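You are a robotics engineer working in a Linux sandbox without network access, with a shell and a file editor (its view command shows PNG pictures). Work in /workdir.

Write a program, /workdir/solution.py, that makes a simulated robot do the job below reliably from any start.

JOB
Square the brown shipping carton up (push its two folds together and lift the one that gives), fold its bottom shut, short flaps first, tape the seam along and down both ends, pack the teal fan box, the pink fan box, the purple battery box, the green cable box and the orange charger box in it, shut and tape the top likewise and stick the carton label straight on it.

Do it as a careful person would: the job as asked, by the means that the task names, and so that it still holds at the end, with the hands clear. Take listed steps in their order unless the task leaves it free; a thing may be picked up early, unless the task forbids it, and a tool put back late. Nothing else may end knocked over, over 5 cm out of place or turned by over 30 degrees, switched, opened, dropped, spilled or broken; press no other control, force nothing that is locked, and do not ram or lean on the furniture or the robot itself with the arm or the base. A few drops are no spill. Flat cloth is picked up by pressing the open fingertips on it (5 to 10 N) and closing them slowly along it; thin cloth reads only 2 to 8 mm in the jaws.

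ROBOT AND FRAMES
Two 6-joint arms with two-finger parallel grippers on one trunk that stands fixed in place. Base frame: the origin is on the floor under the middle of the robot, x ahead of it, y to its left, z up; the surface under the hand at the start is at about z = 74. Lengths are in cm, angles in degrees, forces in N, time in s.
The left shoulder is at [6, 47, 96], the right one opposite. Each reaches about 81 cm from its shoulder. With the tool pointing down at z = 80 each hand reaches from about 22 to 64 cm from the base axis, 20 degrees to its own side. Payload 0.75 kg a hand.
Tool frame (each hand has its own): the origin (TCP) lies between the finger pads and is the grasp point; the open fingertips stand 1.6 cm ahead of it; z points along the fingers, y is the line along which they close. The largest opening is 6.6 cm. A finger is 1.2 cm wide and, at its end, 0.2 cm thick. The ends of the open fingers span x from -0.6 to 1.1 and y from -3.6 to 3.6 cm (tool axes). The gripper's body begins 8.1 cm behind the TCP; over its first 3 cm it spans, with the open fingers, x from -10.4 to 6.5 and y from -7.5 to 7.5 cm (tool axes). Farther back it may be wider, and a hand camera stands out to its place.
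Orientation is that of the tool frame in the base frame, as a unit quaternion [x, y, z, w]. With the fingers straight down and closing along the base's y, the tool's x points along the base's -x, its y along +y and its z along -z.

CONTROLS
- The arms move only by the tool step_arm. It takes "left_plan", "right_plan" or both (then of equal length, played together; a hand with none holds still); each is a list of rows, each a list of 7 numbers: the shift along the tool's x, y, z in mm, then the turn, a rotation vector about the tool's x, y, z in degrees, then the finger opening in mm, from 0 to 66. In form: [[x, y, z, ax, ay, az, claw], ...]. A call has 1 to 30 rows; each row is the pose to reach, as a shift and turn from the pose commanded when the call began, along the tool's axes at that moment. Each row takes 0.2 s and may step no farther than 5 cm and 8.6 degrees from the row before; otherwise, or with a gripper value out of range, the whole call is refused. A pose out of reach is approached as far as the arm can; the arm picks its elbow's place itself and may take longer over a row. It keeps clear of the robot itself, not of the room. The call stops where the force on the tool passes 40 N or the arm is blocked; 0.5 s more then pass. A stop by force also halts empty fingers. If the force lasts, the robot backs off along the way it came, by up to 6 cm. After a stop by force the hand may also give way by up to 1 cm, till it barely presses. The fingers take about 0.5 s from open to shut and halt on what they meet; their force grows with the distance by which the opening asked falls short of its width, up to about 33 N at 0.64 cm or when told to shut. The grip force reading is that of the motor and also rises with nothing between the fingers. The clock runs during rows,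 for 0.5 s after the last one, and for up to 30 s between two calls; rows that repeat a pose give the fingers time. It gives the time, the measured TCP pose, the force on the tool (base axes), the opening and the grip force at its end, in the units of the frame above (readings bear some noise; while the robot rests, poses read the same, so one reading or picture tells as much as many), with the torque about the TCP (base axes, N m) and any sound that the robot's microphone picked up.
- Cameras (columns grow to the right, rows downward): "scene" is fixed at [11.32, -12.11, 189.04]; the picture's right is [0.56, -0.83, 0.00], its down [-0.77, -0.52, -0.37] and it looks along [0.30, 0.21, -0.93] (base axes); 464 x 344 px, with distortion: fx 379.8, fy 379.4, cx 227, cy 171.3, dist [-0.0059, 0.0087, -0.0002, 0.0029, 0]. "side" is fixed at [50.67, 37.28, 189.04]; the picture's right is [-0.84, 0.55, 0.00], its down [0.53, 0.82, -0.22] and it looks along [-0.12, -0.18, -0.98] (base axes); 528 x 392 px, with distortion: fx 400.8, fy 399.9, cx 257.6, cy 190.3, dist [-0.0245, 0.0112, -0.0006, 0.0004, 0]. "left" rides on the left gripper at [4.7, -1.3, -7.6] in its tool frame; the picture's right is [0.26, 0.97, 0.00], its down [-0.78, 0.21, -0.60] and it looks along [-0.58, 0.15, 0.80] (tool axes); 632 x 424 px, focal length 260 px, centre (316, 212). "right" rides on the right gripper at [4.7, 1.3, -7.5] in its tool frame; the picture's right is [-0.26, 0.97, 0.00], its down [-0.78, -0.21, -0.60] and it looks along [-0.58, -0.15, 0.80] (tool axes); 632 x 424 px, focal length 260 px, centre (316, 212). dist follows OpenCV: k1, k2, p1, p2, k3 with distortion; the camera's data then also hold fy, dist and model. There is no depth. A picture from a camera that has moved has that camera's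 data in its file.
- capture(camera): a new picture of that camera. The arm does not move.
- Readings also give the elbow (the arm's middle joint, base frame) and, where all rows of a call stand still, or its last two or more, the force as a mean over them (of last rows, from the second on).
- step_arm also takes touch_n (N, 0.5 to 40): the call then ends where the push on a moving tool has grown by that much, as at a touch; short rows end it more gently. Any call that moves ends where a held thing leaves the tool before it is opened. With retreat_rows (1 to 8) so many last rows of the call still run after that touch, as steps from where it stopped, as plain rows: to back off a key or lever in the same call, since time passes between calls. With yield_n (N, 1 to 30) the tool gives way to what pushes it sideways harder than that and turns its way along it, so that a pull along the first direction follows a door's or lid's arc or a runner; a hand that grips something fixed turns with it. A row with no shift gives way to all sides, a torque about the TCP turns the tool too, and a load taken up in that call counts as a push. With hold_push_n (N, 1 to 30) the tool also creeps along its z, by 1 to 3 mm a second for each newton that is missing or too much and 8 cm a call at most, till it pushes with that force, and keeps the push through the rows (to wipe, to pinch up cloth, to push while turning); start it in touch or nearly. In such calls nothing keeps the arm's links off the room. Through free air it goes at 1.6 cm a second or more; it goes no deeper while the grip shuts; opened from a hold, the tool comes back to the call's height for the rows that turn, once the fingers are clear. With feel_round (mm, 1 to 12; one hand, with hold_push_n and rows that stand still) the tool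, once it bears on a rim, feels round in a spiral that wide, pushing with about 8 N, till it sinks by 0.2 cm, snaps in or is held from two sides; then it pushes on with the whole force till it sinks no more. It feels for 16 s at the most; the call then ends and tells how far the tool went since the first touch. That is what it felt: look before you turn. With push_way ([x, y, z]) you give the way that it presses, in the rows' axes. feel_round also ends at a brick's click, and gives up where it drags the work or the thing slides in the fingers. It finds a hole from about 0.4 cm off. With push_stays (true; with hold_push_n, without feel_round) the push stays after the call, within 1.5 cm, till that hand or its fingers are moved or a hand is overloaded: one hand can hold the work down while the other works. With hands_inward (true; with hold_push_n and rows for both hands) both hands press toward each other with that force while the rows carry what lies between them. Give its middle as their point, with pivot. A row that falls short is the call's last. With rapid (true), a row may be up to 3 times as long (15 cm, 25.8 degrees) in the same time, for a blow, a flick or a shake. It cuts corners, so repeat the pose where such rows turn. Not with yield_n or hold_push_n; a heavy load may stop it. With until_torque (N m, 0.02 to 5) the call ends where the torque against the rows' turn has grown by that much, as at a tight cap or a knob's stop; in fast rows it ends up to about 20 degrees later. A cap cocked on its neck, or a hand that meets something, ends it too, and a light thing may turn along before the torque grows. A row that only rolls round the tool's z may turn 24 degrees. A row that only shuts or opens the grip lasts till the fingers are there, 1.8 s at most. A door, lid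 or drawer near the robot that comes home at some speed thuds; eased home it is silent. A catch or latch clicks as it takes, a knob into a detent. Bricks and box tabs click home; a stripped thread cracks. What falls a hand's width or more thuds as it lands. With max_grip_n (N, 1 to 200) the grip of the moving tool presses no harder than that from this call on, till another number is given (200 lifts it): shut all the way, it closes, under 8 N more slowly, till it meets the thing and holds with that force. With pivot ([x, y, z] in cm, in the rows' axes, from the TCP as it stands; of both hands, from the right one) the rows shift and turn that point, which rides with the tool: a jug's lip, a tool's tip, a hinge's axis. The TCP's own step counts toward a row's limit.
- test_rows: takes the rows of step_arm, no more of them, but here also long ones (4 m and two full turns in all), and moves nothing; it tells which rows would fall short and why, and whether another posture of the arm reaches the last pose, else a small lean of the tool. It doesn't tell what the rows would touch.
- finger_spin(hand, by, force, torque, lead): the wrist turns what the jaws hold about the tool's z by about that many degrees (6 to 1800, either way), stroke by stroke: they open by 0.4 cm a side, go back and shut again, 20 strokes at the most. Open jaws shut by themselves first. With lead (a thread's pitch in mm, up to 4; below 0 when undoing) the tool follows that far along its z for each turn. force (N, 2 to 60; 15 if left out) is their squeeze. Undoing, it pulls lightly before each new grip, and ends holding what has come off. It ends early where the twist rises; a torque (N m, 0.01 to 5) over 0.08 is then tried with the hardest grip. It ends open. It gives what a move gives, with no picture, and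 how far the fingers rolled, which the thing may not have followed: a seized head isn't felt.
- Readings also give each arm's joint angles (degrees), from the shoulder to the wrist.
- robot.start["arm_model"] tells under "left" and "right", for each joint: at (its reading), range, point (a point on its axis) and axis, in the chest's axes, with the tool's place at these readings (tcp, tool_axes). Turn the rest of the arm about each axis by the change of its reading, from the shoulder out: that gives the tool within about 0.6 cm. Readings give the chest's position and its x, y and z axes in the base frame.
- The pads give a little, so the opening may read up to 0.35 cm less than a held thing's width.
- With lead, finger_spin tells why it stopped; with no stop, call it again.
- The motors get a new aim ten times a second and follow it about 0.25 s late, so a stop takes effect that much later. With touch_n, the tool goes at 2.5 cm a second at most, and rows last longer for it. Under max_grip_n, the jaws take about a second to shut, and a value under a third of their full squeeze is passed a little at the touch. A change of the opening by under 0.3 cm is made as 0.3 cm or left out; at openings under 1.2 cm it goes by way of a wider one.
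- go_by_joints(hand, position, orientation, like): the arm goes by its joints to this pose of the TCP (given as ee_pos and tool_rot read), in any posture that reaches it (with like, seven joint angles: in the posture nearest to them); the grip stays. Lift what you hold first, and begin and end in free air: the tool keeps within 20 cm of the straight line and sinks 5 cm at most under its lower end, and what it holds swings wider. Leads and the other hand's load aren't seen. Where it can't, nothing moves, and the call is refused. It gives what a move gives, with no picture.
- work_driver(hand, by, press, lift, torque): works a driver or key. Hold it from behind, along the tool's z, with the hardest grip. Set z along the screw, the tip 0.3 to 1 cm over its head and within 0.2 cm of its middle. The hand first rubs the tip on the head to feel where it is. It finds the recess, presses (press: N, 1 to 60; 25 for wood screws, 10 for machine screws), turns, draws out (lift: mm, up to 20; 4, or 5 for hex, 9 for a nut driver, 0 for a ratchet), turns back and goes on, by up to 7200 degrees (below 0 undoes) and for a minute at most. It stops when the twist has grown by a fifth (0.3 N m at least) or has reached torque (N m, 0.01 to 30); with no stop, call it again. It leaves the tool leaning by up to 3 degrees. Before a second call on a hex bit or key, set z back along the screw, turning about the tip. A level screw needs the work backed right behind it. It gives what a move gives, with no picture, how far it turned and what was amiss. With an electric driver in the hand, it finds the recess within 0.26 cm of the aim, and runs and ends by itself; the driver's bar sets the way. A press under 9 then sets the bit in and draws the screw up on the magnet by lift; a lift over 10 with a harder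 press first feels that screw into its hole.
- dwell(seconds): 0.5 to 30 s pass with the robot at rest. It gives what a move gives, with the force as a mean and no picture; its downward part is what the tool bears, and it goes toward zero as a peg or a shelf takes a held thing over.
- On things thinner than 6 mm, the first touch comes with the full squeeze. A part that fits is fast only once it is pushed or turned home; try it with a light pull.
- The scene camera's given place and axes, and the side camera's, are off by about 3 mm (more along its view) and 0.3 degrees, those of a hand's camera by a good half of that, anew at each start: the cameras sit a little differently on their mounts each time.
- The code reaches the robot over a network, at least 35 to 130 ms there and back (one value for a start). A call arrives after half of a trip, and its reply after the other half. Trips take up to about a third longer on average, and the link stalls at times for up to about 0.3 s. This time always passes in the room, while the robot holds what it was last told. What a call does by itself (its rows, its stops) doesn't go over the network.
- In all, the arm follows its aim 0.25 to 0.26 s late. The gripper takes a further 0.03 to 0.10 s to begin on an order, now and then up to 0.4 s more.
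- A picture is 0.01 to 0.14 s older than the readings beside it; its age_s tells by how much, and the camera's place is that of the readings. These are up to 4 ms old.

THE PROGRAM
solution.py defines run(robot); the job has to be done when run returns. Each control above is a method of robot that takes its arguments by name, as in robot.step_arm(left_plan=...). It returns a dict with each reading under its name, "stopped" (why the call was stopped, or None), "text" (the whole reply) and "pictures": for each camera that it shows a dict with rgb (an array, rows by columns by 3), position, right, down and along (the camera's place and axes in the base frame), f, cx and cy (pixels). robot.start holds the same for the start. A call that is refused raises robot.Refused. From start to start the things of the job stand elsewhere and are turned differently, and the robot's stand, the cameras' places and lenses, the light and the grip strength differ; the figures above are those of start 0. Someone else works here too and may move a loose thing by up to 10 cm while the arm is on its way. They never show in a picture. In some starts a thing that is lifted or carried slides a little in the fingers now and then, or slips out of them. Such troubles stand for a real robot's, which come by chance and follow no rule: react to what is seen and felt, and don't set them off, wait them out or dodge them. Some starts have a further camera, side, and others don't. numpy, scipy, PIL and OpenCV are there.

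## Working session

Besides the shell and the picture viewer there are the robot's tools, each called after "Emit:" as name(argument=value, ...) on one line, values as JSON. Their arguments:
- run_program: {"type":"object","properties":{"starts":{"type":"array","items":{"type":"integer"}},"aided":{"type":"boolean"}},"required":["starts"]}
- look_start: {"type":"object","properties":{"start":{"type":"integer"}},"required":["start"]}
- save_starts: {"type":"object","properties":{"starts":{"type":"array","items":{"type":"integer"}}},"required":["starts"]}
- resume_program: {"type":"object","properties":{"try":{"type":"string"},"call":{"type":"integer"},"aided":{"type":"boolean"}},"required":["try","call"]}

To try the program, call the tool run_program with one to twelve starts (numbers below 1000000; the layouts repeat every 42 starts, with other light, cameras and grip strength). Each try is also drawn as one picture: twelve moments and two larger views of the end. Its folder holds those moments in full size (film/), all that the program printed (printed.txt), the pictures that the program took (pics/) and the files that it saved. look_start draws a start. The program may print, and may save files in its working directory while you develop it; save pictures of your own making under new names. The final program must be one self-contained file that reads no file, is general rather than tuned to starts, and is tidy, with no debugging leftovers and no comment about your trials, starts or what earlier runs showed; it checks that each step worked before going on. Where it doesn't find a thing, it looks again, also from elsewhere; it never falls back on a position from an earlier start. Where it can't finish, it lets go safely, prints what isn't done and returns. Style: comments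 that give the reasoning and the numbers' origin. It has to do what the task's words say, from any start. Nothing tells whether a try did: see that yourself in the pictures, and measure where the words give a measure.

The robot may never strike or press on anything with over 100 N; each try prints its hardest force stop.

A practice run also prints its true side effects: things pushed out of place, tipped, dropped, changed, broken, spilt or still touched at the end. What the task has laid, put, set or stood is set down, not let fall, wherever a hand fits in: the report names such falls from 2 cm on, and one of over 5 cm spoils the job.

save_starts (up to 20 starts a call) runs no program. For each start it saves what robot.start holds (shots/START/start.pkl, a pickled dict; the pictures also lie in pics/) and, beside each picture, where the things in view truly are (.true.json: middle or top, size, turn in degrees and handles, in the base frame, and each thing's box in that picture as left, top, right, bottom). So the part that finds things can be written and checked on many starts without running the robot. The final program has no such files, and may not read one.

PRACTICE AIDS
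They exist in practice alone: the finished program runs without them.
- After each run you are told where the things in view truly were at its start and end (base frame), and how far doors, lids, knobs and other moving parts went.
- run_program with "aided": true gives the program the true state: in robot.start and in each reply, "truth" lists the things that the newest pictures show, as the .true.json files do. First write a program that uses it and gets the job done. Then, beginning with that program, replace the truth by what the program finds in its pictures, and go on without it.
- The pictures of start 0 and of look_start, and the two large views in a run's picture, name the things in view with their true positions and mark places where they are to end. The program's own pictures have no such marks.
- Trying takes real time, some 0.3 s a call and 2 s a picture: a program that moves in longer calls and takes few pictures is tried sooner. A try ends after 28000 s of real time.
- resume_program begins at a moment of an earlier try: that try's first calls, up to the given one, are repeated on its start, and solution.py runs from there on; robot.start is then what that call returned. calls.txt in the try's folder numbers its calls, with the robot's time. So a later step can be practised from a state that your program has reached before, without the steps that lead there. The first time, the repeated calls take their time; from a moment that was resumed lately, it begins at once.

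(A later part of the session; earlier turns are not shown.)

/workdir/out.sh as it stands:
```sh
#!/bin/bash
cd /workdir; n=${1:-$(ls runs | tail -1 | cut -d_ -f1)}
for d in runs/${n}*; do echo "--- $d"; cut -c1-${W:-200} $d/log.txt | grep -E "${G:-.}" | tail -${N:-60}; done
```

Emit:
resume_program(try="071_start13", call=26, aided=true)

```text
start 13: the program ran to its end; ended at 189 s after 80 calls; force stops 0; side effects: set carton is still touched; set carton left bottom is still touched; set carton back bottom is still touched; set carton front bottom is still touched; picture: runs/076_start13/film.png
truly, at the start (base frame, cm): brown shipping carton middle [31.7, 21.4, 74.2], turned -85.0 degrees; teal fan box middle [54.3, 35.9, 77.3], turned 176.0 degrees; brown shipping carton inside top [27.3, 21.0, 83.3], turned -85.0 degrees; pink fan box middle [52.5, 50.7, 77.3], turned -108.0 degrees; purple battery box middle [24.6, 47.3, 75.2], turned 79.0 degrees; green cable box middle [35.6, 38.8, 75.2], turned -166.0 degrees; orange charger box middle [32.9, 48.0, 75.7], turned -128.0 degrees; carton label middle [59.6, -34.6, 81.5], turned -96.0 degrees; brown shipping carton back wall middle [33.1, 3.4, 75.2], turned to 178.0 degrees (shut 90.0, open 0.0); brown shipping carton back bottom flap middle [23.5, 2.7, 75.2], turned to 0.0 degrees (shut 90.0, open 0.0); brown shipping carton right wall middle [33.4, -0.1, 74.5], turned to 2.0 degrees (shut 90.0, open 0.0); brown shipping carton right bottom flap middle [24.2, -0.8, 74.5], turned to -0.0 degrees (shut 90.0, open 0.0); brown shipping carton back top flap middle [42.7, 4.2, 75.2], turned to 0.0 degrees (shut 90.0, open 0.0); brown shipping carton right top flap middle [42.6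, 0.7, 74.5], turned to -0.0 degrees (shut 90.0, open 0.0); brown shipping carton front bottom flap middle [22.1, 20.6, 74.2], turned to 0.0 degrees (shut 90.0, open 0.0); brown shipping carton left wall middle [31.4, 24.9, 74.9], turned to 2.0 degrees (shut 90.0, open 0.0)
truly, at the end (base frame, cm): brown shipping carton middle [20.3, 8.9, 87.7], turned -104.0 degrees; teal fan box middle [54.6, 35.8, 77.3], turned 177.0 degrees; brown shipping carton inside top [28.8, 6.8, 92.8], turned -104.0 degrees; pink fan box middle [52.5, 50.7, 77.3], turned -108.0 degrees; purple battery box middle [24.6, 47.3, 75.2], turned 79.0 degrees; green cable box middle [35.6, 38.8, 75.2], turned -166.0 degrees; orange charger box middle [32.9, 48.0, 75.7], turned -128.0 degrees; carton label middle [59.6, -34.6, 81.5], turned -96.0 degrees; brown shipping carton left bottom flap middle [30.6, 14.4, 93.0], turned to 90.4 degrees (shut 90.0, open 0.0); brown shipping carton left wall middle [32.2, 18.7, 88.4], turned to 87.8 degrees (shut 90.0, open 0.0); brown shipping carton back bottom flap middle [38.1, 3.7, 98.6], turned to -11.9 degrees (shut 90.0, open 0.0); brown shipping carton back wall middle [37.9, 3.8, 89.1], turned to 92.2 degrees (shut 90.0, open 0.0); brown shipping carton front bottom flap middle [24.0, 8.0, 94.5], turned to 72.0 degrees (shut 90.0, open 0.0); brown shipping carton right bottom flap middle [26.9, -1.5, 92.6], turned to 96.1 degrees (shut 90.0, open 0.0); brown shipping carton right wall middle [26.0, -5.9, 88.4], turned to 87.8 degrees (shut 90.0, open 0.0); brown shipping carton left top flap middle [32.9, 18.6, 79.2], turned to -1.3 degrees (shut 90.0, open 0.0)
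truly, parts that move: brown shipping carton back wall turns from 90 (shut) to 0 (open) degrees: 178 at the start, 45 to 178 on the way, 92.2 at the end; brown shipping carton back bottom flap turns from 90 (shut) to 0 (open) degrees: 0 at the start, -11.9 to 0 on the way, -11.9 at the end; brown shipping carton right wall turns from 90 (shut) to 0 (open) degrees: 2 at the start, 2 to 135 on the way, 87.8 at the end; brown shipping carton right bottom flap turns from 90 (shut) to 0 (open) degrees: -0 at the start, -1 to 120 on the way, 96.1 at the end; brown shipping carton back top flap turns from 90 (shut) to 0 (open) degrees: 0 at the start, 0 to 0 on the way, 0 at the end; brown shipping carton right top flap turns from 90 (shut) to 0 (open) degrees: -0 at the start, -0 to 2.3 on the way, 2.3 at the end; brown shipping carton front bottom flap turns from 90 (shut) to 0 (open) degrees: 0 at the start, -0.9 to 72 on the way, 72 at the end; brown shipping carton left wall turns from 90 (shut) to 0 (open) degrees: 2 at the start, 2 to 135 on the way, 87.8 at the end
```

```bash
cd /workdir; ./out.sh
```

```text
--- runs/076_start13
roomiest Place(x=np.float64(32.55016452230962), y=np.float64(12.172256794538614), yaw=np.float64(4.836028124755103)) 0.0
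#31 go:904 L e[0.1 0.0 -0.2] F[1 -0 2] o0.0 R e[-0.1 -0.1 -0.3] F[-2 -4 0] o0.0 | bw178 lw2 rw2
#32 go:904 L e[0.2 -0.0 -0.1] F[2 0 1] o0.0 R e[0.1 0.1 0.0] F[0 0 2] o0.0 | bw178 lw2 rw2
#33 go:904 L e[0.1 -0.0 0.2] F[-3 25 -3] o0.0 R e[0.3 -0.0 -0.6] F[7 -19 -3] o0.0 | bw174 lw6 rw6
#34 go:904 L e[0.1 0.1 0.1] F[2 4 -7] o0.0 R e[0.2 -0.2 -0.4] F[2 -4 -3] o0.0 | bw136 lbf2 lw44 rw44
#35 go:904 L e[-0.0 -0.0 0.1] F[1 -1 1] o0.0 R e[0.1 0.0 -0.0] F[-0 0 2] o0.0 | bw170 lw10 rw10
#36 prise:918 R e[0.0 -0.1 -0.5] F[2 0 -3] o0.0 | bw170 lw10 rw10
#37 open_up:929 L e[-0.3 0.0 0.2] F[0 0 -3] o0.0 R e[-0.1 -0.1 0.1] F[-2 -3 1] o6.6 | bw170 lw10 rw10
#38 open_up:929 L e[0.0 0.0 0.0] F[-10 6 16] o0.0 R e[0.1 0.1 0.3] F[1 2 2] o6.6 | bw170 lw10 rw10
#39 open_up:934 L e[-0.0 0.4 -0.5] F[-3 9 -0] o0.0 R e[0.1 0.0 0.2] F[1 -5 -2] o6.6 | bw103 lw77 rw77
#40 open_up:938 R e[0.3 -0.1 -0.1] F[-0 -5 5] o6.6 | bw101 lw79 rw79
#41 open_up:940 L e[-0.0 0.3 -0.3] F[1 -0 -2] o0.0 | bw101 lw79 rw79
#42 overbend:950 L e[-0.2 -0.1 -0.4] F[-3 4 -1] o0.0 | bw101 lw79 rw79
#43 overbend:951 L e[0.2 0.0 -0.3] F[-0 -1 8] o0.0 | bw101 lw79 rw79
#44 overbend:953 R e[-0.0 -0.0 -0.1] F[0 1 -3] o6.6 | bw102 lw78 rw78
#45 overbend:954 L e[0.3 -0.3 0.3] F[4 -2 -0] o0.0 | bw160 lw20 rw20
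#47 overbend:956 L e[0.2 -0.2 -0.1] F[0 0 -2] o0.0 | bw160 lw20 rw20
tube [33.5  6.6  4.6 19.2]
#53 open_up:929 L e[-0.2 0.1 -0.1] F[0 -0 2] o0.0 R e[0.0 -0.1 -0.0] F[0 0 2] o6.6 | C[33.4 6.9 74.2]-85/0 bw160 lw20 rw20
#54 open_up:929 L e[0.2 -0.3 0.0] F[-2 0 2] o0.0 R e[-0.1 -0.0 0.1] F[0 -1 3] o6.6 | C[33.4 6.9 74.2]-85/0 bw161 lw19 rw19
#55 open_up:934 L e[0.4 -0.3 0.1] F[-0 7 2] o0.0 R e[0.1 -0.3 -0.1] F[-2 -9 -0] o6.6 | C[34.2 3.2 74.4]-85/1 bw100 lw80 rw80
#56 open_up:938 R e[0.2 -0.3 -0.2] F[-1 -6 15] o6.6 | C[34.2 3.1 74.2]-85/0 bw99 lw81 rw81
#57 open_up:940 L e[-0.2 0.0 -0.1] F[-0 -1 -2] o0.0 | C[34.2 3.1 74.2]-85/0 bw99 lw81 rw81
#58 overbend:950 L e[0.0 0.0 -0.1] F[-4 5 -2] o0.0 | C[34.2 3.1 74.2]-85/0 bw99 lw81 rw81
#59 overbend:951 L e[-0.0 -0.0 -0.2] F[-1 -2 13] o0.0 | C[34.2 3.2 74.2]-85/0 bw99 lw81 rw81
#60 overbend:953 R e[-0.2 -0.1 -0.2] F[1 0 -2] o6.6 | C[34.2 3.2 74.2]-85/0 bw100 lw80 rw80
#61 overbend:954 L e[0.2 -0.1 0.2] F[4 -3 -0] o0.0 | C[33.8 3.4 74.5]-87/1 bw46 lw134 rw134
#63 overbend:956 L e[0.2 -0.1 -0.3] F[-1 -0 -3] o0.0 | C[33.9 3.2 74.2]-87/0 bw89 lw91 rw91
tube [33.7  3.   2.3 90. ]
== 1 squaring the carton: call 68 t=125 cpu=1 carton 33.7 3.0 2 | C[33.9 3.2 74.2]-87/0 bw90 lw90 rw90
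roomiest Place(x=np.float64(34.0), y=np.float64(4.0), yaw=0.0) 0.0
== 2 standing it bottom up: call 81 t=148 cpu=0 carton 34.0 4.0 0 | C[24.9 3.9 88.1]-89/90 fbf-1 lbf-1 lw91 rbf-1 rw91
#83 crease_short_flaps:1056 L e[-0.1 0.4 -0.3] F[-2 2 -2] o0.0 R e[0.3 -0.3 -0.4] F[-3 -3 -2] o0.0 | C[24.9 3.9 88.1]-89/90 bw89 fbf-1 lbf-1 lw91 rbf-1 rw91
#85 crease_short_flaps:1057 L e[0.5 -0.4 0.1] F[1 -2 4] o0.0 R e[0.4 0.0 0.5] F[0 1 5] o0.0 | C[24.9 3.9 88.1]-89/90 bw89 fbf-1 lbf107 lw91 rbf103 rw91
#88 crease_short_flaps:1060 L e[0.1 -0.1 -0.5] F[0 -0 -2] o0.0 R e[-0.0 -0.0 -0.5] F[1 1 -2] o0.0 | C[24.9 3.9 88.1]-89/90 bw89 fbf-1 lbf63 lw91 rbf60 rw91
#90 fold_long_flaps:1076 R e[0.2 0.1 0.4] F[0 1 3] o0.0 L e[-0.1 -0.1 -0.0] F[-2 3 -0] o6.6 | C[24.9 3.9 88.1]-89/90 bw89 fbf-1 lbf63 lw91 rbf60 rw91
#92 fold_long_flaps:1079 R e[0.0 0.0 0.2] F[-1 2 18] o0.0 L e[0.2 -0.2 0.3] F[-0 2 16] o6.6 | C[24.9 3.8 88.1]-89/90 bw89 fbf-1 lbf110 lw91 rbf110 rw91
#94 fold_long_flaps:1081 L e[-1.2 -1.1 0.1] F[-3 -6 10] o4.2 | C[26.2 3.6 88.1]-92/90 bw88 fbf56 lbf95 lw92 rbf110 rw92
#96 fold_long_flaps:1084 L e[-1.3 -0.9 0.0] F[-4 -2 12] o6.1 | C[27.8 4.1 88.0]-96/90 bw88 fbf27 lbf99 lw92 rbf110 rw92
#98 fold_long_flaps:1088 R e[0.4 -0.7 -0.7] F[1 -2 13] o0.0 | C[27.5 8.6 88.1]-117/90 bw91 fbf26 lbf96 lw89 rbf99 rw89
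#100 fold_long_flaps:1090 L e[0.3 0.0 0.6] F[3 -1 -1] o6.6 | C[27.3 8.7 88.1]-117/90 bw91 fbf26 lbf86 lw89 rbf100 rw89
#102 fold_long_flaps:1095 L e[-0.3 -0.0 -0.7] F[-5 3 -1] o6.6 | C[27.3 8.7 88.1]-117/90 bw91 fbf26 lbf86 lw89 rbf100 rw89
#104 fold_long_flaps:1096 L e[1.4 0.2 1.3] F[6 -5 23] o6.2 | C[20.4 8.9 87.6]-105/83 bbf-11 bw92 fbf70 lbf89 lw88 rbf120 rtf2 rw88
#106 fold_long_flaps:1098 R e[-0.1 -0.2 -0.2] F[-1 1 -4] o0.0 | C[20.3 8.9 87.7]-104/86 bbf-12 bw92 fbf72 lbf90 ltf-1 lw88 rbf96 rw88
== 3 folding the bottom shut: call 106 t=189 cpu=0 carton 34.0 4.0 0 | C[20.3 8.9 87.7]-104/86 bbf-12 bw92 fbf72 lbf90 ltf-1 lw88 rbf96 rw88
```

```bash
cd /workdir; ls; wc -l src/*; cat src/1_arms.py
```

```text
__pycache__
build.sh
crop.sh
dev.py
dry.py
exp.py
go.sh
hand.py
job.py
last.sh
lib.py
lib0.py
out.sh
pics
runs
shots
solution.py
src
start0
tmp
  337 src/1_arms.py
  268 src/2_eyes.py
  109 src/3_things.py
  117 src/4_bench.py
  199 src/5_carton.py
   68 src/6_flaps.py
   13 src/9_run.py
 1111 total
"""Squares, tapes, packs, shuts and labels the shipping carton.

Lengths are in cm, angles in degrees, forces in N, all in the base frame unless said otherwise.
"""
import itertools
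from dataclasses import dataclass, field, replace

import cv2
import numpy as np
from scipy.optimize import minimize
from scipy.spatial.transform import Rotation


class Trouble(Exception):
    """A step that cannot be finished."""


# ---------------------------------------------------------------------------------------------
# Geometry
# ---------------------------------------------------------------------------------------------

X, Y, Z = np.eye(3)
TABLE = 74.0


def vec(*values):
    return np.array(values, float)


def unit(v):
    return v / np.linalg.norm(v)


def turned(rotvec):
    """The rotation matrix of a rotation vector in degrees."""
    return cv2.Rodrigues(np.radians(np.asarray(rotvec, float)))[0]


def rot(axis, degrees):
    return turned(axis * degrees)


def rotvec(matrix):
    return Rotation.from_matrix(matrix).as_rotvec(degrees=True)


def sin(degrees):
    return np.sin(np.radians(degrees))


def cos(degrees):
    return np.cos(np.radians(degrees))


def wrap(degrees, period=360):
    return (degrees + period / 2) % period - period / 2


def heading(v):
    return np.degrees(np.arctan2(v[1], v[0]))


@dataclass(frozen=True)
class Place:
    """A level frame on the table. Called with (x, y, height) it gives that point in the base frame."""
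    x: float
    y: float
    yaw: float = 0.0

    @property
    def axes(self):
        return rot(Z, self.yaw)

    def __call__(self, x=0.0, y=0.0, z=0.0):
        return vec(self.x, self.y, TABLE) + self.axes @ vec(x, y, z)

    def local(self, points):
        return (points - self()) @ self.axes

    def moved(self, x=0.0, y=0.0, yaw=0.0):
        return Place(*self(x, y)[:2], self.yaw + yaw)

    def toward(self, other, share):
        return Place(*(a + (b - a) * share for a, b in zip(vars(self).values(), vars(other).values())))

    def distance(self, other):
        return np.hypot(self.x - other.x, self.y - other.y)


# ---------------------------------------------------------------------------------------------
# The arms
# ---------------------------------------------------------------------------------------------

# Links and joint ranges as robot.start["arm_model"] gives them. Its third joint never moves.
UPPER_ARM, UPPER_ARM_LEAN, FOREARM, HAND = 30.594, 11.31, 30.0, 20.0
JOINT_RANGE = np.array([[-175, 175], [-104, 70], [2, 178], [-175, 175], [-105, 126], [-175, 175]])
LEVEL = np.column_stack([-Z, Y, X])  # the tool pointing ahead, its small camera underneath

# The joints are springs with friction: N m per radian, from how far they give under a known push,
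# and the degrees by which each stays behind its aim.
STIFFNESS = vec(77, 265, 260, 44, 96, 10)
FRICTION_LAG = vec(0.17, 0.55, 0.27, 0.12, 0.2, 0.22)

TCP = vec(0, 0, 0)
TIP = vec(0, 0, 1.7)  # the fingertips, in the tool's axes
OPEN = 6.6


def pointing(azimuth, dip, roll=0):
    """Tool axes: pointing to that azimuth and so far below level. At roll 0 the fingers close level."""
    return rot(Z, azimuth) @ rot(Y, dip) @ LEVEL @ rot(Z, roll)


DOWN = pointing(0, 90)


@dataclass(frozen=True)
class Way:
    """A station on a hand's path: the point `at` of the tool stands at `point` and pushes with `push`."""
    point: np.ndarray
    axes: np.ndarray
    claw: float = None
    push: np.ndarray = field(default_factory=lambda: np.zeros(3))
    at: np.ndarray = field(default_factory=TIP.copy)

    @property
    def tcp(self):
        return self.point - self.axes @ self.at

    def shifted(self, by, **changes):
        return replace(self, point=self.point + by, **changes)

    def backed(self, by, **changes):
        return self.shifted(-by * self.axes[:, 2], **changes)

    def toward(self, other, share):
        """On the straight way to the other station, turning about that one's tool point."""
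        start = self.tcp + self.axes @ other.at
        return replace(other, point=start + (other.point - start) * share,
                       axes=self.axes @ turned(rotvec(self.axes.T @ other.axes) * share),
                       push=self.push + (other.push - self.push) * share)


class Arm:
    """One arm. Its poses are true ones: the readings with the joints' offsets put right."""

    def __init__(self, name):
        self.name = name
        self.side = 1 if name == "left" else -1  # the sign of y on this arm's side
        self.shoulder = vec(6, 47 * self.side, 96)
        self.offset = np.zeros(6)  # true minus read joint angles
        self.mount = np.zeros(6)   # shift and turn of the camera on the hand
        self.sag = np.zeros(6)     # where the joints come to rest in free air, less their aim
        self.sense = np.zeros(6)   # the way each joint last turned
        self.load = None           # weight and centre (tool axes) of a heavy thing in the hand

    def read(self, reply):
        self.angles = np.delete(reply[self.name + "_joint angles"], 2)
        self.reading = (vec(*reply[self.name + "_ee_pos"]),
                        Rotation.from_quat(reply[self.name + "_tool_rot"]).as_matrix())
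        self.opening = reply[self.name + "_opening"]
        self.force = vec(*reply[self.name + "_ft_force"])

    def restart(self, claw):
        """Goes on from where the arm stands, as the robot does after a stop."""
        self.sent = self.reading
        self.command = self.angles.astype(float)
        self.aim = self.wanted = self.angles + self.offset
        self.sense = np.zeros(6)
        self.way = replace(self.here(), claw=claw)

    def here(self, at=TIP):
        tcp, axes = self.forward(self.angles + self.offset)
        return Way(tcp + axes @ at, axes, at=at)

    def chain(self, q):
        """Each joint's axis and a point on it, and the tool's axes."""
        m = -self.side
        base = rot(Z, m * q[0])
        elbow = self.shoulder + base @ rot(Y, q[1] + UPPER_ARM_LEAN) @ Z * UPPER_ARM
        fore = base @ rot(Y, q[1] + q[2] - 90)
        wrist = elbow + fore @ X * FOREARM
        rolled = fore @ rot(X, m * q[3])
        tool = rolled @ rot(Y, q[4]) @ rot(X, m * q[5]) @ LEVEL
        axes = np.array([m * Z, base @ Y, base @ Y, m * fore @ X, rolled @ Y, m * tool @ Z])
        return axes, np.array([self.shoulder, self.shoulder, elbow, wrist, wrist, wrist]), tool

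    def forward(self, q):
        _, points, tool = self.chain(q)
        return points[-1] + tool @ Z * HAND, tool

    def solve(self, way, spare=1.0):
        """Joint angles with the wrist bent downward, as it starts; None if under `spare` is left."""
        m = -self.side
        wrist = way.tcp - way.axes @ Z * HAND - self.shoulder
        out, span = np.hypot(*wrist[:2]), np.linalg.norm(wrist)
        if not 8 < span < UPPER_ARM + FOREARM - 0.2 * spare:
            return None
        rise = np.degrees(np.arctan2(wrist[2], out)
                          + np.arccos((UPPER_ARM ** 2 + span ** 2 - FOREARM ** 2) / (2 * UPPER_ARM * span)))
        slope = np.degrees(np.arctan2(wrist[2] - UPPER_ARM * sin(rise), out - UPPER_ARM * cos(rise)))
        w = (rot(Z, heading(wrist)) @ rot(Y, -slope)).T @ way.axes @ LEVEL.T
        shoulder = 90 - rise - UPPER_ARM_LEAN
        q = vec(m * heading(wrist), shoulder, 90 - shoulder - slope, m * heading((-w[2, 0], w[1, 0])),
                np.degrees(np.arccos(np.clip(w[0, 0], -1, 1))), m * heading((w[0, 2], w[0, 1])))
        inside = (q > JOINT_RANGE[:, 0] + 4 * spare) & (q < JOINT_RANGE[:, 1] - 4 * spare)
        return q if inside.all() else None

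    def joints(self, way):
        q = self.solve(way)
        if q is None:
            raise Trouble(f"the {self.name} hand does not reach {np.round(way.point)}")
        return q

    def give(self, q, way):
        """The degrees by which the joints must be aimed beyond q for the push and the load."""
        axes, points, tool = self.chain(q)
        tcp = points[-1] + tool @ Z * HAND
        forces = [(way.push, way.at)] + ([(self.load[0] * Z, self.load[1])] if self.load else [])
        torque = sum((np.cross(tcp + tool @ at - points, f) * axes).sum(1) / 100 for f, at in forces)
        return np.degrees(torque / STIFFNESS)

    def command_for(self, q, way):
        """The joint angles to ask for, so that the joints truly get to q."""
        wanted = q + self.give(q, way) - self.sag
        change = wanted - self.wanted
        self.sense = np.where(np.abs(change) > 0.02, np.sign(change), self.sense)
        self.aim, self.way, self.wanted = q, way, wanted
        return wanted + FRICTION_LAG * self.sense - self.offset


class Arms:
    """Moves both arms along stations, in rows that step_arm takes."""

    ROW_SHIFT, ROW_TURN, ROWS = 4.8, 8.3, 30  # a little under the limits of step_arm

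    def __init__(self, robot):
        self.robot = robot
        self.left, self.right = self.both = Arm("left"), Arm("right")
        self.heard = []
        self.take(robot.start)
        for arm in self.both:
            arm.restart(min(arm.opening, OPEN))

    def take(self, reply):
        self.stopped = reply["stopped"]
        self.heard += [str(value) for key, value in reply.items() if "heard" in key]
        for arm in self.both:
            arm.read(reply)

    def zero(self):
        """Rows count from a commanded pose that no reading shows; go_by_joints sets it outright."""
        for arm in self.both:
            position, axes = arm.reading
            self.take(self.robot.go_by_joints(
                hand=arm.name, position=position.tolist(),
                orientation=Rotation.from_matrix(axes).as_quat().tolist()))
            arm.restart(arm.way.claw)
            arm.sent = position, axes

    def move(self, paths, step=3.0, turn=7.0, hold=0, swing=False, touching=False, **options):
        """Takes each arm of `paths` through its stations, at `step` cm and `turn` degrees a row.

        With `swing` the joints turn evenly instead of the tool going straight. Unless a hand pushes
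        or is `touching`, what it falls short at the end is made good in the moves that follow.
        """
        paths = {arm: path if isinstance(path, list) else [path] for arm, path in paths.items()}
        commands = {arm: [] for arm in paths}
        for leg in range(max(map(len, paths.values()))):
            ends, count = {}, 1
            for arm, path in paths.items():
                end = path[min(leg, len(path) - 1)]
                end = replace(end, claw=arm.way.claw) if end.claw is None else end
                ends[arm] = arm.way, arm.aim, end, arm.joints(end)
                count = max(count, np.linalg.norm(end.point - arm.way.toward(end, 0).point) / step,
                            np.linalg.norm(rotvec(arm.way.axes.T @ end.axes)) / turn,
                            np.linalg.norm(end.push - arm.way.push) / 4,
                            np.abs(ends[arm][3] - arm.aim).max() / 14)
            count = int(np.ceil(count - 1e-6))
            for arm, (start, q_start, end, q_end) in ends.items():
                for share in np.arange(1, count + 1) / count:
                    way = start.toward(end, share)
                    q = q_start + (q_end - q_start) * share if swing else arm.joints(way)
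                    commands[arm].append((arm.command_for(q, way), way.claw))
        self.play({arm: rows + rows[-1:] * hold for arm, rows in commands.items()}, **options)
        for arm in paths:
            if not (self.stopped or touching or arm.way.push.any()):
                arm.sag += 0.8 * np.clip(arm.angles + arm.offset - arm.aim, -1.5, 1.5)
        if self.stopped and "touch_n" not in options:
            raise Trouble(f"the arm was stopped: {self.stopped}")

    def play(self, commands, **options):
        """Sends rows of joint angles and openings, split where a row would be too long."""
        rows = {arm: [] for arm in commands}
        for row in zip(*commands.values()):
            for count in itertools.count(1):
                parts = {arm: [arm.forward(arm.command + (q - arm.command) * k / count)
                               for k in range(1, count + 1)] for arm, (q, _) in zip(commands, row)}
                if count > 30 or all(self.short([(rows[arm] or [arm.sent])[-1]] + poses)
                                     for arm, poses in parts.items()):
                    break
            for arm, (q, claw) in zip(commands, row):
                rows[arm] += [(*pose, claw) for pose in parts[arm]]
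                arm.command = q
        for first in range(0, len(rows[arm]), self.ROWS):
            plans = {}
            for arm in commands:
                origin, axes = arm.sent
                chunk = rows[arm][first:first + self.ROWS]
                plans[arm.name + "_plan"] = [
                    np.r_[(p - origin) @ axes * 10, rotvec(axes.T @ r), claw * 10].tolist() for p, r, claw in chunk]
                arm.sent = chunk[-1][:2]
            self.take(self.robot.step_arm(**plans, **options))
            if self.stopped:
                for arm in commands:
                    arm.restart(arm.way.claw)
                return

    def short(self, poses):
        return all(np.linalg.norm(b[0] - a[0]) < self.ROW_SHIFT
                   and np.linalg.norm(rotvec(a[1].T @ b[1])) < self.ROW_TURN for a, b in zip(poses, poses[1:]))

    def settle(self, *arms, within=0.25):
        """Repeats the last station until the hands truly stand there."""
        for _ in range(3):
            if all(np.linalg.norm(arm.here(arm.way.at).point - arm.way.point) < within for arm in arms):
                return
            self.move({arm: arm.way for arm in arms})

    def wait(self, seconds):
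        self.take(self.robot.dwell(seconds=seconds))

    def grip(self, claw, *arms, **options):
        """Opens or shuts the fingers; such a row lasts until they are there."""
        for arm in arms:
            arm.way = replace(arm.way, claw=claw)
        self.take(self.robot.step_arm(**{arm.name + "_plan": [[0] * 6 + [claw * 10]] for arm in arms}, **options))
```

```bash
cd /workdir; cat src/2_eyes.py src/3_things.py
```

```text
# ---------------------------------------------------------------------------------------------
# Seeing
# ---------------------------------------------------------------------------------------------

def block(size, centre=(0, 0, 0)):
    """Points along the edges of a box."""
    grid = np.array(list(itertools.product((-1, -0.5, 0, 0.5, 1), repeat=3)))
    return grid[(np.abs(grid) == 1).sum(1) >= 2] * size / 2 + centre


def disc(radius, centre):
    return np.array([vec(cos(a), sin(a), 0) * radius + centre for a in range(0, 360, 20)])


def placed(place, *parts):
    return [place() + part @ place.axes.T for part in parts]


class View:
    """A picture with its camera's pose, and its pixels sorted by colour."""

    def __init__(self, picture, white):
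        self.rgb = picture["rgb"]
        self.position = vec(*picture["position"])
        self.axes = np.column_stack([picture["right"], picture["down"], picture["along"]])
        self.focal = vec(picture["f"], picture.get("fy", picture["f"]))
        self.centre = vec(picture["cx"], picture["cy"])
        self.lens = picture.get("dist", np.zeros(5))
        self.white = white
        self.masks, self.sums = {}, {}

    def project(self, points):
        """Pixel coordinates (a pixel's middle is at .5) and depth."""
        local = (points - self.position) @ self.axes
        x, y = (local[:, :2] / np.maximum(local[:, 2:], 0.1)).T
        k1, k2, p1, p2, k3 = self.lens
        r = np.minimum(x * x + y * y, 1.5)
        scale = 1 + r * (k1 + r * (k2 + r * k3))
        bent = np.column_stack([x * scale + 2 * p1 * x * y + p2 * (r + 2 * x * x),
                                y * scale + p1 * (r + 2 * y * y) + 2 * p2 * x * y])
        return bent * self.focal + self.centre, local[:, 2]

    def sample(self, image, points):
        """The image's values at these points (rows by columns by 3); 0 where they are out of view."""
        pixels, depth = self.project(points.reshape(-1, 3))
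        pixels[depth < 2] = -10
        pixels = (np.clip(pixels, -10, 2000) - 0.5).astype(np.float32).reshape(*points.shape[:2], 2)
        return cv2.remap(image.astype(np.float32), pixels, None, cv2.INTER_LINEAR)

    @property
    def balanced(self):
        return cv2.GaussianBlur((self.rgb / self.white).astype(np.float32), (0, 0), 0.6)

    def mask(self, *colours):
        """Pixels of any of these colours. The hue bands lie midway between the things' own hues."""
        if not self.masks:
            hue, saturation, value = cv2.split(cv2.cvtColor(self.balanced, cv2.COLOR_RGB2HSV))
            coloured = (saturation > 0.24) & (saturation * value > 0.06)
            # The teal box is only some 20 degrees off the table's hue, so that is taken from the picture.
            teal = np.median(np.r_[hue[coloured & (hue > 140) & (hue < 175)], [163] * 500]) + 9
            bands = dict(red=(352, 373), brown=(13, 55), green=(65, 138), table=(138, teal), teal=(teal, 200),
                         purple=(245, 300), pink=(300, 352))
            self.masks = {name: coloured & ((hue - a) % 360 < b - a) for name, (a, b) in bands.items()}
            self.masks["orange"] = self.masks["brown"] & (hue < 29) & (saturation > 0.44)
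            self.masks["white"] = ~coloured & (value > 0.62)
            self.masks["dark"] = ~coloured & (value <= 0.62)
            self.masks["none"] = np.zeros_like(coloured)
        return np.any([self.masks[colour] for colour in colours], axis=0)

    def votes(self, paint):
        """+1 on the thing's colours, -1 on those that it cannot have, 0 on what may hide it."""
        return self.mask(*paint[0]).astype(np.float32) - self.mask(*paint[1])

    def covered(self, paint, part):
        """The sum of the votes inside the outline of a convex part, to a fraction of a pixel."""
        if paint not in self.sums:
            self.sums[paint] = np.pad(np.cumsum(self.votes(paint), axis=1), ((0, 0), (1, 1)))
        sums = self.sums[paint]
        pixels, depth = self.project(part)
        if (depth > 2).sum() < 3:
            return 0.0
        a = cv2.convexHull(pixels[depth > 2].astype(np.float32))[:, 0].astype(float)
        b = np.roll(a, 1, axis=0)
        y = np.arange(max(0, np.ceil(a[:, 1].min() * 2 - 0.5)), min(len(sums) * 2, a[:, 1].max() * 2 - 0.5)) / 2 + 0.25
        share = (y[:, None] - a[:, 1]) / (b[:, 1] - a[:, 1] + 1e-9)
        x, crosses = a[:, 0] + share * (b[:, 0] - a[:, 0]), (share >= 0) & (share <= 1)
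        ends = np.clip([np.where(crosses, x, 1e4).min(1), np.where(crosses, x, -1e4).max(1)], 0, sums.shape[1] - 2)
        row, column = y.astype(int), ends.astype(int)
        at_ends = sums[row, column] + (ends - column) * (sums[row, column + 1] - sums[row, column])
        return float((at_ends[1] - at_ends[0]).sum() / 2)


def fit(views, paint, shape, guess, spread):
    """The numbers for which the outline of shape(*numbers) covers the thing's colours best.

    `spread` is how far each number may be from its guess: a coarse scan of that range keeps the
    simplex search that follows off a neighbour's edge.
    """
    guess, spread = vec(*guess), vec(*spread)

    def cost(scaled):
        parts = shape(*(guess + scaled * spread))
        return 1e-3 * scaled @ scaled - sum(view.covered(paint, part) for view in views for part in parts)

    best = np.zeros(len(guess))
    for width in (1.0, 0.4):
        for axis in np.eye(len(guess)):
            best = min((best + axis * k for k in np.linspace(-width, width, 9)), key=cost)
    for size in (0.2, 0.05):
        best = minimize(cost, best, method="Nelder-Mead", options=dict(
            initial_simplex=np.vstack([best, best + size * np.eye(len(guess))]), xatol=0.004, fatol=1e9)).x
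    return guess + best * spread


def evidence(views, paint, parts):
    """The share of the known pixels in the outline that are the thing's, and how many cm2 these are."""
    good = bad = area = 0.0
    for view in views:
        own = sum(view.covered((paint[0], ("none",)), part) for part in parts)
        good, bad = good + own, bad - sum(view.covered((("none",), paint[1]), part) for part in parts)
        area = max(area, own * (np.linalg.norm(parts[0].mean(0) - view.position) / view.focal[0]) ** 2)
    return good / max(good + bad, 1), area


class Eyes:
    """Takes pictures and puts their cameras where they truly are."""

    def __init__(self, robot, arms):
        self.robot, self.arms = robot, arms
        self.white = {name: self.white_of(picture["rgb"]) for name, picture in robot.start["pictures"].items()}
        self.fixed = [name for name in self.white if name not in ("left", "right")]
        self.shift = {name: np.zeros(2) for name in self.fixed}

    @staticmethod
    def white_of(rgb):
        """A camera's white: the brightest of the nearly grey pixels, which are paper or wall."""
        pixels = rgb.reshape(-1, 3).astype(float)
        grey = pixels[pixels.min(1) > 0.72 * pixels.max(1)]
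        low, high = np.percentile(grey.sum(1), [88, 98])
        return grey[(grey.sum(1) >= low) & (grey.sum(1) <= high)].mean(0)

    def picture(self, name):
        return self.robot.capture(camera=name)["pictures"][name]

    def room(self):
        """New views from the fixed cameras."""
        views = [View(self.picture(name), self.white[name]) for name in self.fixed]
        for name, view in zip(self.fixed, views):
            view.centre += self.shift[name]
        return views

    def line_up(self, views, paint, parts):
        """Shifts the fixed cameras' pictures so that they show these parts where the hands see them."""
        for name, view in zip(self.fixed, views):
            def shape(right, down):
                slope = view.axes[:, :2] @ (vec(right, down) / view.focal)
                return [part + np.outer((part - view.position) @ view.axes[:, 2], slope) for part in parts]
            self.shift[name] = np.clip(fit([view], paint, shape, (0, 0), (5, 5)), -8, 8)
            view.centre += self.shift[name]

    def hand(self, arm):
        view = View(self.picture(arm.name), self.white[arm.name])
        view.position, view.axes = self.true_camera(arm, arm.angles, view, arm.offset, arm.mount)
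        return view

    @staticmethod
    def true_camera(arm, angles, view, offset, mount):
        (read, read_axes), (true, true_axes) = arm.forward(angles), arm.forward(angles + offset)
        change = true_axes @ read_axes.T
        return true + change @ (view.position - read) + true_axes @ mount[:3], change @ view.axes @ turned(mount[3:])

    # Postures in which both hand cameras see the leaflet ahead, with the wrists bent so differently
    # that each joint's offset shows.
    CALIBRATION_POSTURES = np.array([[65, -25, 143, -76, 47, 91], [52, 8, 89, -29, 49, 18], [25, -2, 113, 56, 32, -74],
                                     [70, -29, 143, -90, 34, -83], [82, 1, 122, -72, 73, -43]], float)
    # Expected size of the six offsets and of the camera's shift and turn, from the robot's description.
    CALIBRATION_SPREAD = vec(1.5, 0.4, 0.4, 2.5, 2.5, 2.5, 0.17, 0.17, 0.17, 0.17, 0.17, 0.17)

    def calibrate(self):
        """Finds the joints' offsets as those with which the rays to the same specks meet."""
        shots = []
        for posture in self.CALIBRATION_POSTURES:
            self.arms.move({arm: Way(*arm.forward(posture), OPEN, at=TCP) for arm in self.arms.both},
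                           step=4, turn=8, swing=True, hold=1)
            for arm in self.arms.both:
                shots.append((arm, arm.angles, View(self.picture(arm.name), self.white[arm.name])))
        unknowns = self.adjust(shots, *self.match(shots))
        for arm, values in zip(self.arms.both, unknowns.reshape(2, 12)):
            arm.offset, arm.mount = values[:6], values[6:]
            arm.aim, arm.wanted = arm.aim + arm.offset, arm.wanted + arm.offset
            arm.way = Way(*arm.forward(arm.aim), OPEN, at=TCP)
            self.white[arm.name] = np.median([self.white_of(v.rgb) for a, _, v in shots if a is arm], axis=0)

    @staticmethod
    def match(shots):
        """Specks seen in three or more shots: for each sighting its speck, its shot and its ray's slopes."""
        sift, matcher = cv2.SIFT_create(contrastThreshold=0.02, enable_precise_upscale=True), cv2.BFMatcher()
        slopes, looks = [], []
        for _, _, view in shots:
            points, look = sift.detectAndCompute(cv2.cvtColor(view.rgb, cv2.COLOR_RGB2GRAY), None)
            slopes.append((np.array([p.pt for p in points]) + 0.5 - view.centre) / view.focal)
            looks.append(np.sqrt(look / look.sum(1, keepdims=True)))
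        groups = {}
        for i, j in itertools.combinations(range(len(shots)), 2):
            pairs = np.array([(m.queryIdx, m.trainIdx) for m, second in matcher.knnMatch(looks[i], looks[j], k=2)
                              if m.distance < 0.75 * second.distance]).reshape(-1, 2).astype(int)
            # Specks on the fingers stay put in the picture and tell nothing.
            pairs = pairs[np.linalg.norm(slopes[i][pairs[:, 0]] - slopes[j][pairs[:, 1]], axis=1) > 0.01]
            if len(pairs) < 12:
                continue
            _, agree = cv2.findEssentialMat(slopes[i][pairs[:, 0]], slopes[j][pairs[:, 1]], np.eye(3),
                                            cv2.RANSAC, 0.999, 0.003)
            if agree is not None and agree.sum() >= 12:
                for a, b in pairs[agree.ravel() > 0]:
                    group = groups.get((i, a), frozenset({(i, a)})) | groups.get((j, b), frozenset({(j, b)}))
                    groups.update(dict.fromkeys(group, group))
        tracks = [g for g in set(groups.values()) if 3 <= len(g) == len({shot for shot, _ in g})]
        if len(tracks) < 30:
            raise Trouble("the hand cameras show too little to calibrate the arms by")
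        seen = np.array([(k, shot, *slopes[shot][point]) for k, track in enumerate(tracks) for shot, point in track])
        return seen[:, 0].astype(int), seen[:, 1].astype(int), seen[:, 2:]

    def adjust(self, shots, speck, shot, slopes):
        """Bundle adjustment by Gauss-Newton steps; `width` is the miss (a slope) beyond which a sighting fades."""
        spread = np.tile(self.CALIBRATION_SPREAD, 2)
        unknowns = np.zeros(24)

        def cameras(values):
            own = dict(zip(self.arms.both, values.reshape(2, 12)))
            poses = [self.true_camera(arm, angles, view, own[arm][:6], own[arm][6:]) for arm, angles, view in shots]
            return np.array([p for p, _ in poses])[shot], np.array([a for _, a in poses])[shot]

        def misses(origin, axes, points):
            local = np.einsum("nji,nj->ni", axes, points[speck] - origin)
            depth = np.maximum(local[:, 2:], 3)
            return local[:, :2] / depth - slopes, depth

        def per_speck(values):
            total = np.zeros((speck.max() + 1, *values.shape[1:]))
            np.add.at(total, speck, values)
            return total

        for width in vec(25, 15, 10, 6, 4, 3, 2, 2, 1.5, 1, 1, 1) / 260:
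            origin, axes = cameras(unknowns)
            rays = np.einsum("nij,nj->ni", axes, np.c_[slopes, np.ones(len(slopes))])
            across = np.eye(3) - rays[:, :, None] * rays[:, None, :] / (rays ** 2).sum(1)[:, None, None]
            trust = np.ones(len(rays))
            for _ in range(5):
                weighted = across * (trust + 1e-6)[:, None, None]
                points = np.linalg.solve(per_speck(weighted) + 1e-9 * np.eye(3), per_speck(weighted @ origin[..., None]))[..., 0]
                miss, depth = misses(origin, axes, points)
                trust = (depth[:, 0] > 12) / (1 + (miss ** 2).sum(1) / width ** 2) ** 2
            weight = (np.sqrt(trust * (per_speck(trust)[speck] > 1.5)) / (width / 2))[:, None, None]
            by_point = weight * np.stack([misses(origin, axes, points + 1e-3 * d)[0] - miss for d in np.eye(3)], 2) / 1e-3
            by_unknown = weight * np.stack([misses(*cameras(unknowns + 1e-3 * d), points)[0] - miss
                                            for d in np.eye(24)], 2) / 1e-3
            # The specks' own places are solved for and taken out (Schur complement).
            rest = np.concatenate([by_unknown, weight * miss[..., None]], axis=2)
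            transposed = by_point.transpose(0, 2, 1)
            follow = np.linalg.solve(per_speck(transposed @ by_point) + 1e-6 * np.eye(3), per_speck(transposed @ rest))
            rest = (rest - by_point @ follow[speck]).reshape(-1, 25)
            unknowns -= np.linalg.solve(rest[:, :24].T @ rest[:, :24] + np.diag(spread ** -2),
                                        rest[:, :24].T @ rest[:, 24] + unknowns / spread ** 2)
        if (trust > 0.25).mean() < 0.4:
            raise Trouble("the hand cameras' pictures do not agree with one another")
        return unknowns


# ---------------------------------------------------------------------------------------------
# The things. Sizes are measured on them; each has its own frame, with heights above the table.
# ---------------------------------------------------------------------------------------------

def table_grid(height):
    """Points a cm apart over the part of the table that the hands reach."""
    x, y = np.meshgrid(np.arange(14.0, 76), np.arange(-56.0, 70), indexing="ij")
    return np.dstack([x, y, np.full_like(x, TABLE + height)])


@dataclass(frozen=True)
class Thing:
    name: str
    paint: tuple        # its colours, and those that show where it is not
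    parts: tuple        # its coloured parts, each a convex cloud of points
    patch: float        # half the width of the first part, by which it is sought
    area: float         # cm2 of its colours that a clear view shows at least
    period: float = 180
    share: float = 0.75  # of the outline that has its colours at least

    def shape(self, x, y, yaw):
        return placed(Place(x, y, yaw), *self.parts)

    def refine(self, views, guess, spread=(2, 2, 8)):
        """Its place near the guess, or None if what is there does not look like it."""
        x, y, yaw = fit(views, self.paint, self.shape, (guess.x, guess.y, guess.yaw), spread)
        share, area = evidence(views, self.paint, self.shape(x, y, yaw))
        return Place(x, y, wrap(yaw, self.period)) if share > self.share and area > self.area else None

    def search(self, views, allowed=lambda points: True):
        """Its place anywhere on the table. Steep views count most, as low ones smear it along their line."""
        middle = self.parts[0].mean(0)
        grid = table_grid(middle[2])
        seen = sum(view.sample(view.mask(*self.paint[0]), grid) * view.axes[2, 2] ** 2 for view in views)
        spots = cv2.GaussianBlur(seen, (0, 0), self.patch) - cv2.GaussianBlur(seen, (0, 0), 2 * self.patch)
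        spots *= allowed(grid)
        for _ in range(3):
            spot = grid[np.unravel_index(spots.argmax(), spots.shape)]
            guesses = [Place(*spot[:2], yaw).moved(*-middle[:2]) for yaw in np.arange(0, self.period, 6)]
            guess = max(guesses, key=lambda g: sum(view.covered(self.paint, part) for view in views
                                                   for part in placed(g, *self.parts)))
            place = self.refine(views, guess, (1 + self.patch, 1 + self.patch, 15))
            if place:
                return place
            spots[np.linalg.norm(grid - spot, axis=2) < 2 * self.patch] = 0
        return None


def standing(size):
    return block(vec(*size), (0, 0, size[2] / 2))


FAN, SMALL, CHARGER = (18.4, 5.9, 6.6), (7.2, 4.0, 2.4), (7.0, 4.2, 3.4)
SIZES = dict(teal=FAN, pink=FAN, purple=SMALL, green=SMALL, orange=CHARGER)
BOXES = {colour: Thing(colour + " box", ((colour,), ("table",)), (standing(size),), size[1] / 2,
                       0.25 * size[0] * size[1]) for colour, size in SIZES.items()}

CARD = ("brown",), ("table", "white")
FLAT_CARTON = Thing("flat carton", CARD, (standing((28.4, 42.7, 1.1)),), 10, 400)

# The tape gun lies on its side, x from the handle to the nose; its roll's hub and its handle are red.
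GUN = Thing("tape gun", (("red",), ("table", "brown", "white")),
            (disc(3.7, (3.63, 0.85, 5.3)), block(vec(13.0, 2.15, 2.85), (-8.85, -1.8, 2.85))), 3, 35, 360)

LABEL_SIZE, LABEL_HEIGHT = vec(11.4, 7.6, 0), 7.5
LABEL = Thing("label", (("white",), ("table", "dark")), (block(LABEL_SIZE, (0, 0, LABEL_HEIGHT)),), 3, 40)

# The squared carton, x across it and y along its seams: half its outer size, and its panels.
WIDE, LONG, WALL, FLAP = 9.35, 12.9, 10.1, 9.15
BOARD = 0.35  # the card's thickness; the folds lie in its inner face


def upper_edge(side, angle):
    """Of the carton lying open toward the robot, its end walls at `angle` to the table (90 is square)."""
    across = 2 * (WIDE - BOARD)
    return vec(0, side * (LONG - BOARD + BOARD * sin(angle)) - across * cos(angle), 2 * BOARD + across * sin(angle))


def tube(x, y, yaw, angle):
    section = [vec(0, LONG, 0), vec(0, -LONG, 0), upper_edge(1, angle), upper_edge(-1, angle)]
    return placed(Place(x, y, yaw), np.array([p + X * k * (WALL / 2 + FLAP) for p in section for k in (-1, 0, 1)]))


def carton(height, share=0.75):
    """The square carton with an outline this high, as its flaps stand."""
    return Thing("carton", CARD, (standing((2 * WIDE, 2 * LONG, height)),), 8, 200, share=share)


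@dataclass(frozen=True)
class Block:
    """Something to keep clear of."""
    place: Place
    size: tuple

    def gap(self, points):
        beyond = np.abs(self.place.local(points)) - vec(*self.size) * (0.5, 0.5, 1)
        return np.linalg.norm(np.maximum(beyond, 0), axis=-1) + np.minimum(beyond.max(-1), 0)


def gun_blocks(gun):
    """Handle, roll (as an eight-pointed star within its circle's reach) and nose."""
    return [Block(gun.moved(-8.0, -1.2), (14.8, 3.4, 4.3)), Block(gun.moved(12.5, -3.6), (5.7, 5.2, 5.6)),
            *(Block(gun.moved(3.63, 0.85, a), (10.9, 4.5, 5.8)) for a in (0, 45, 90, 135))]


def feeder_block(label):
    return Block(label.moved(2.6), (11.8, 12.0, LABEL_HEIGHT))
```

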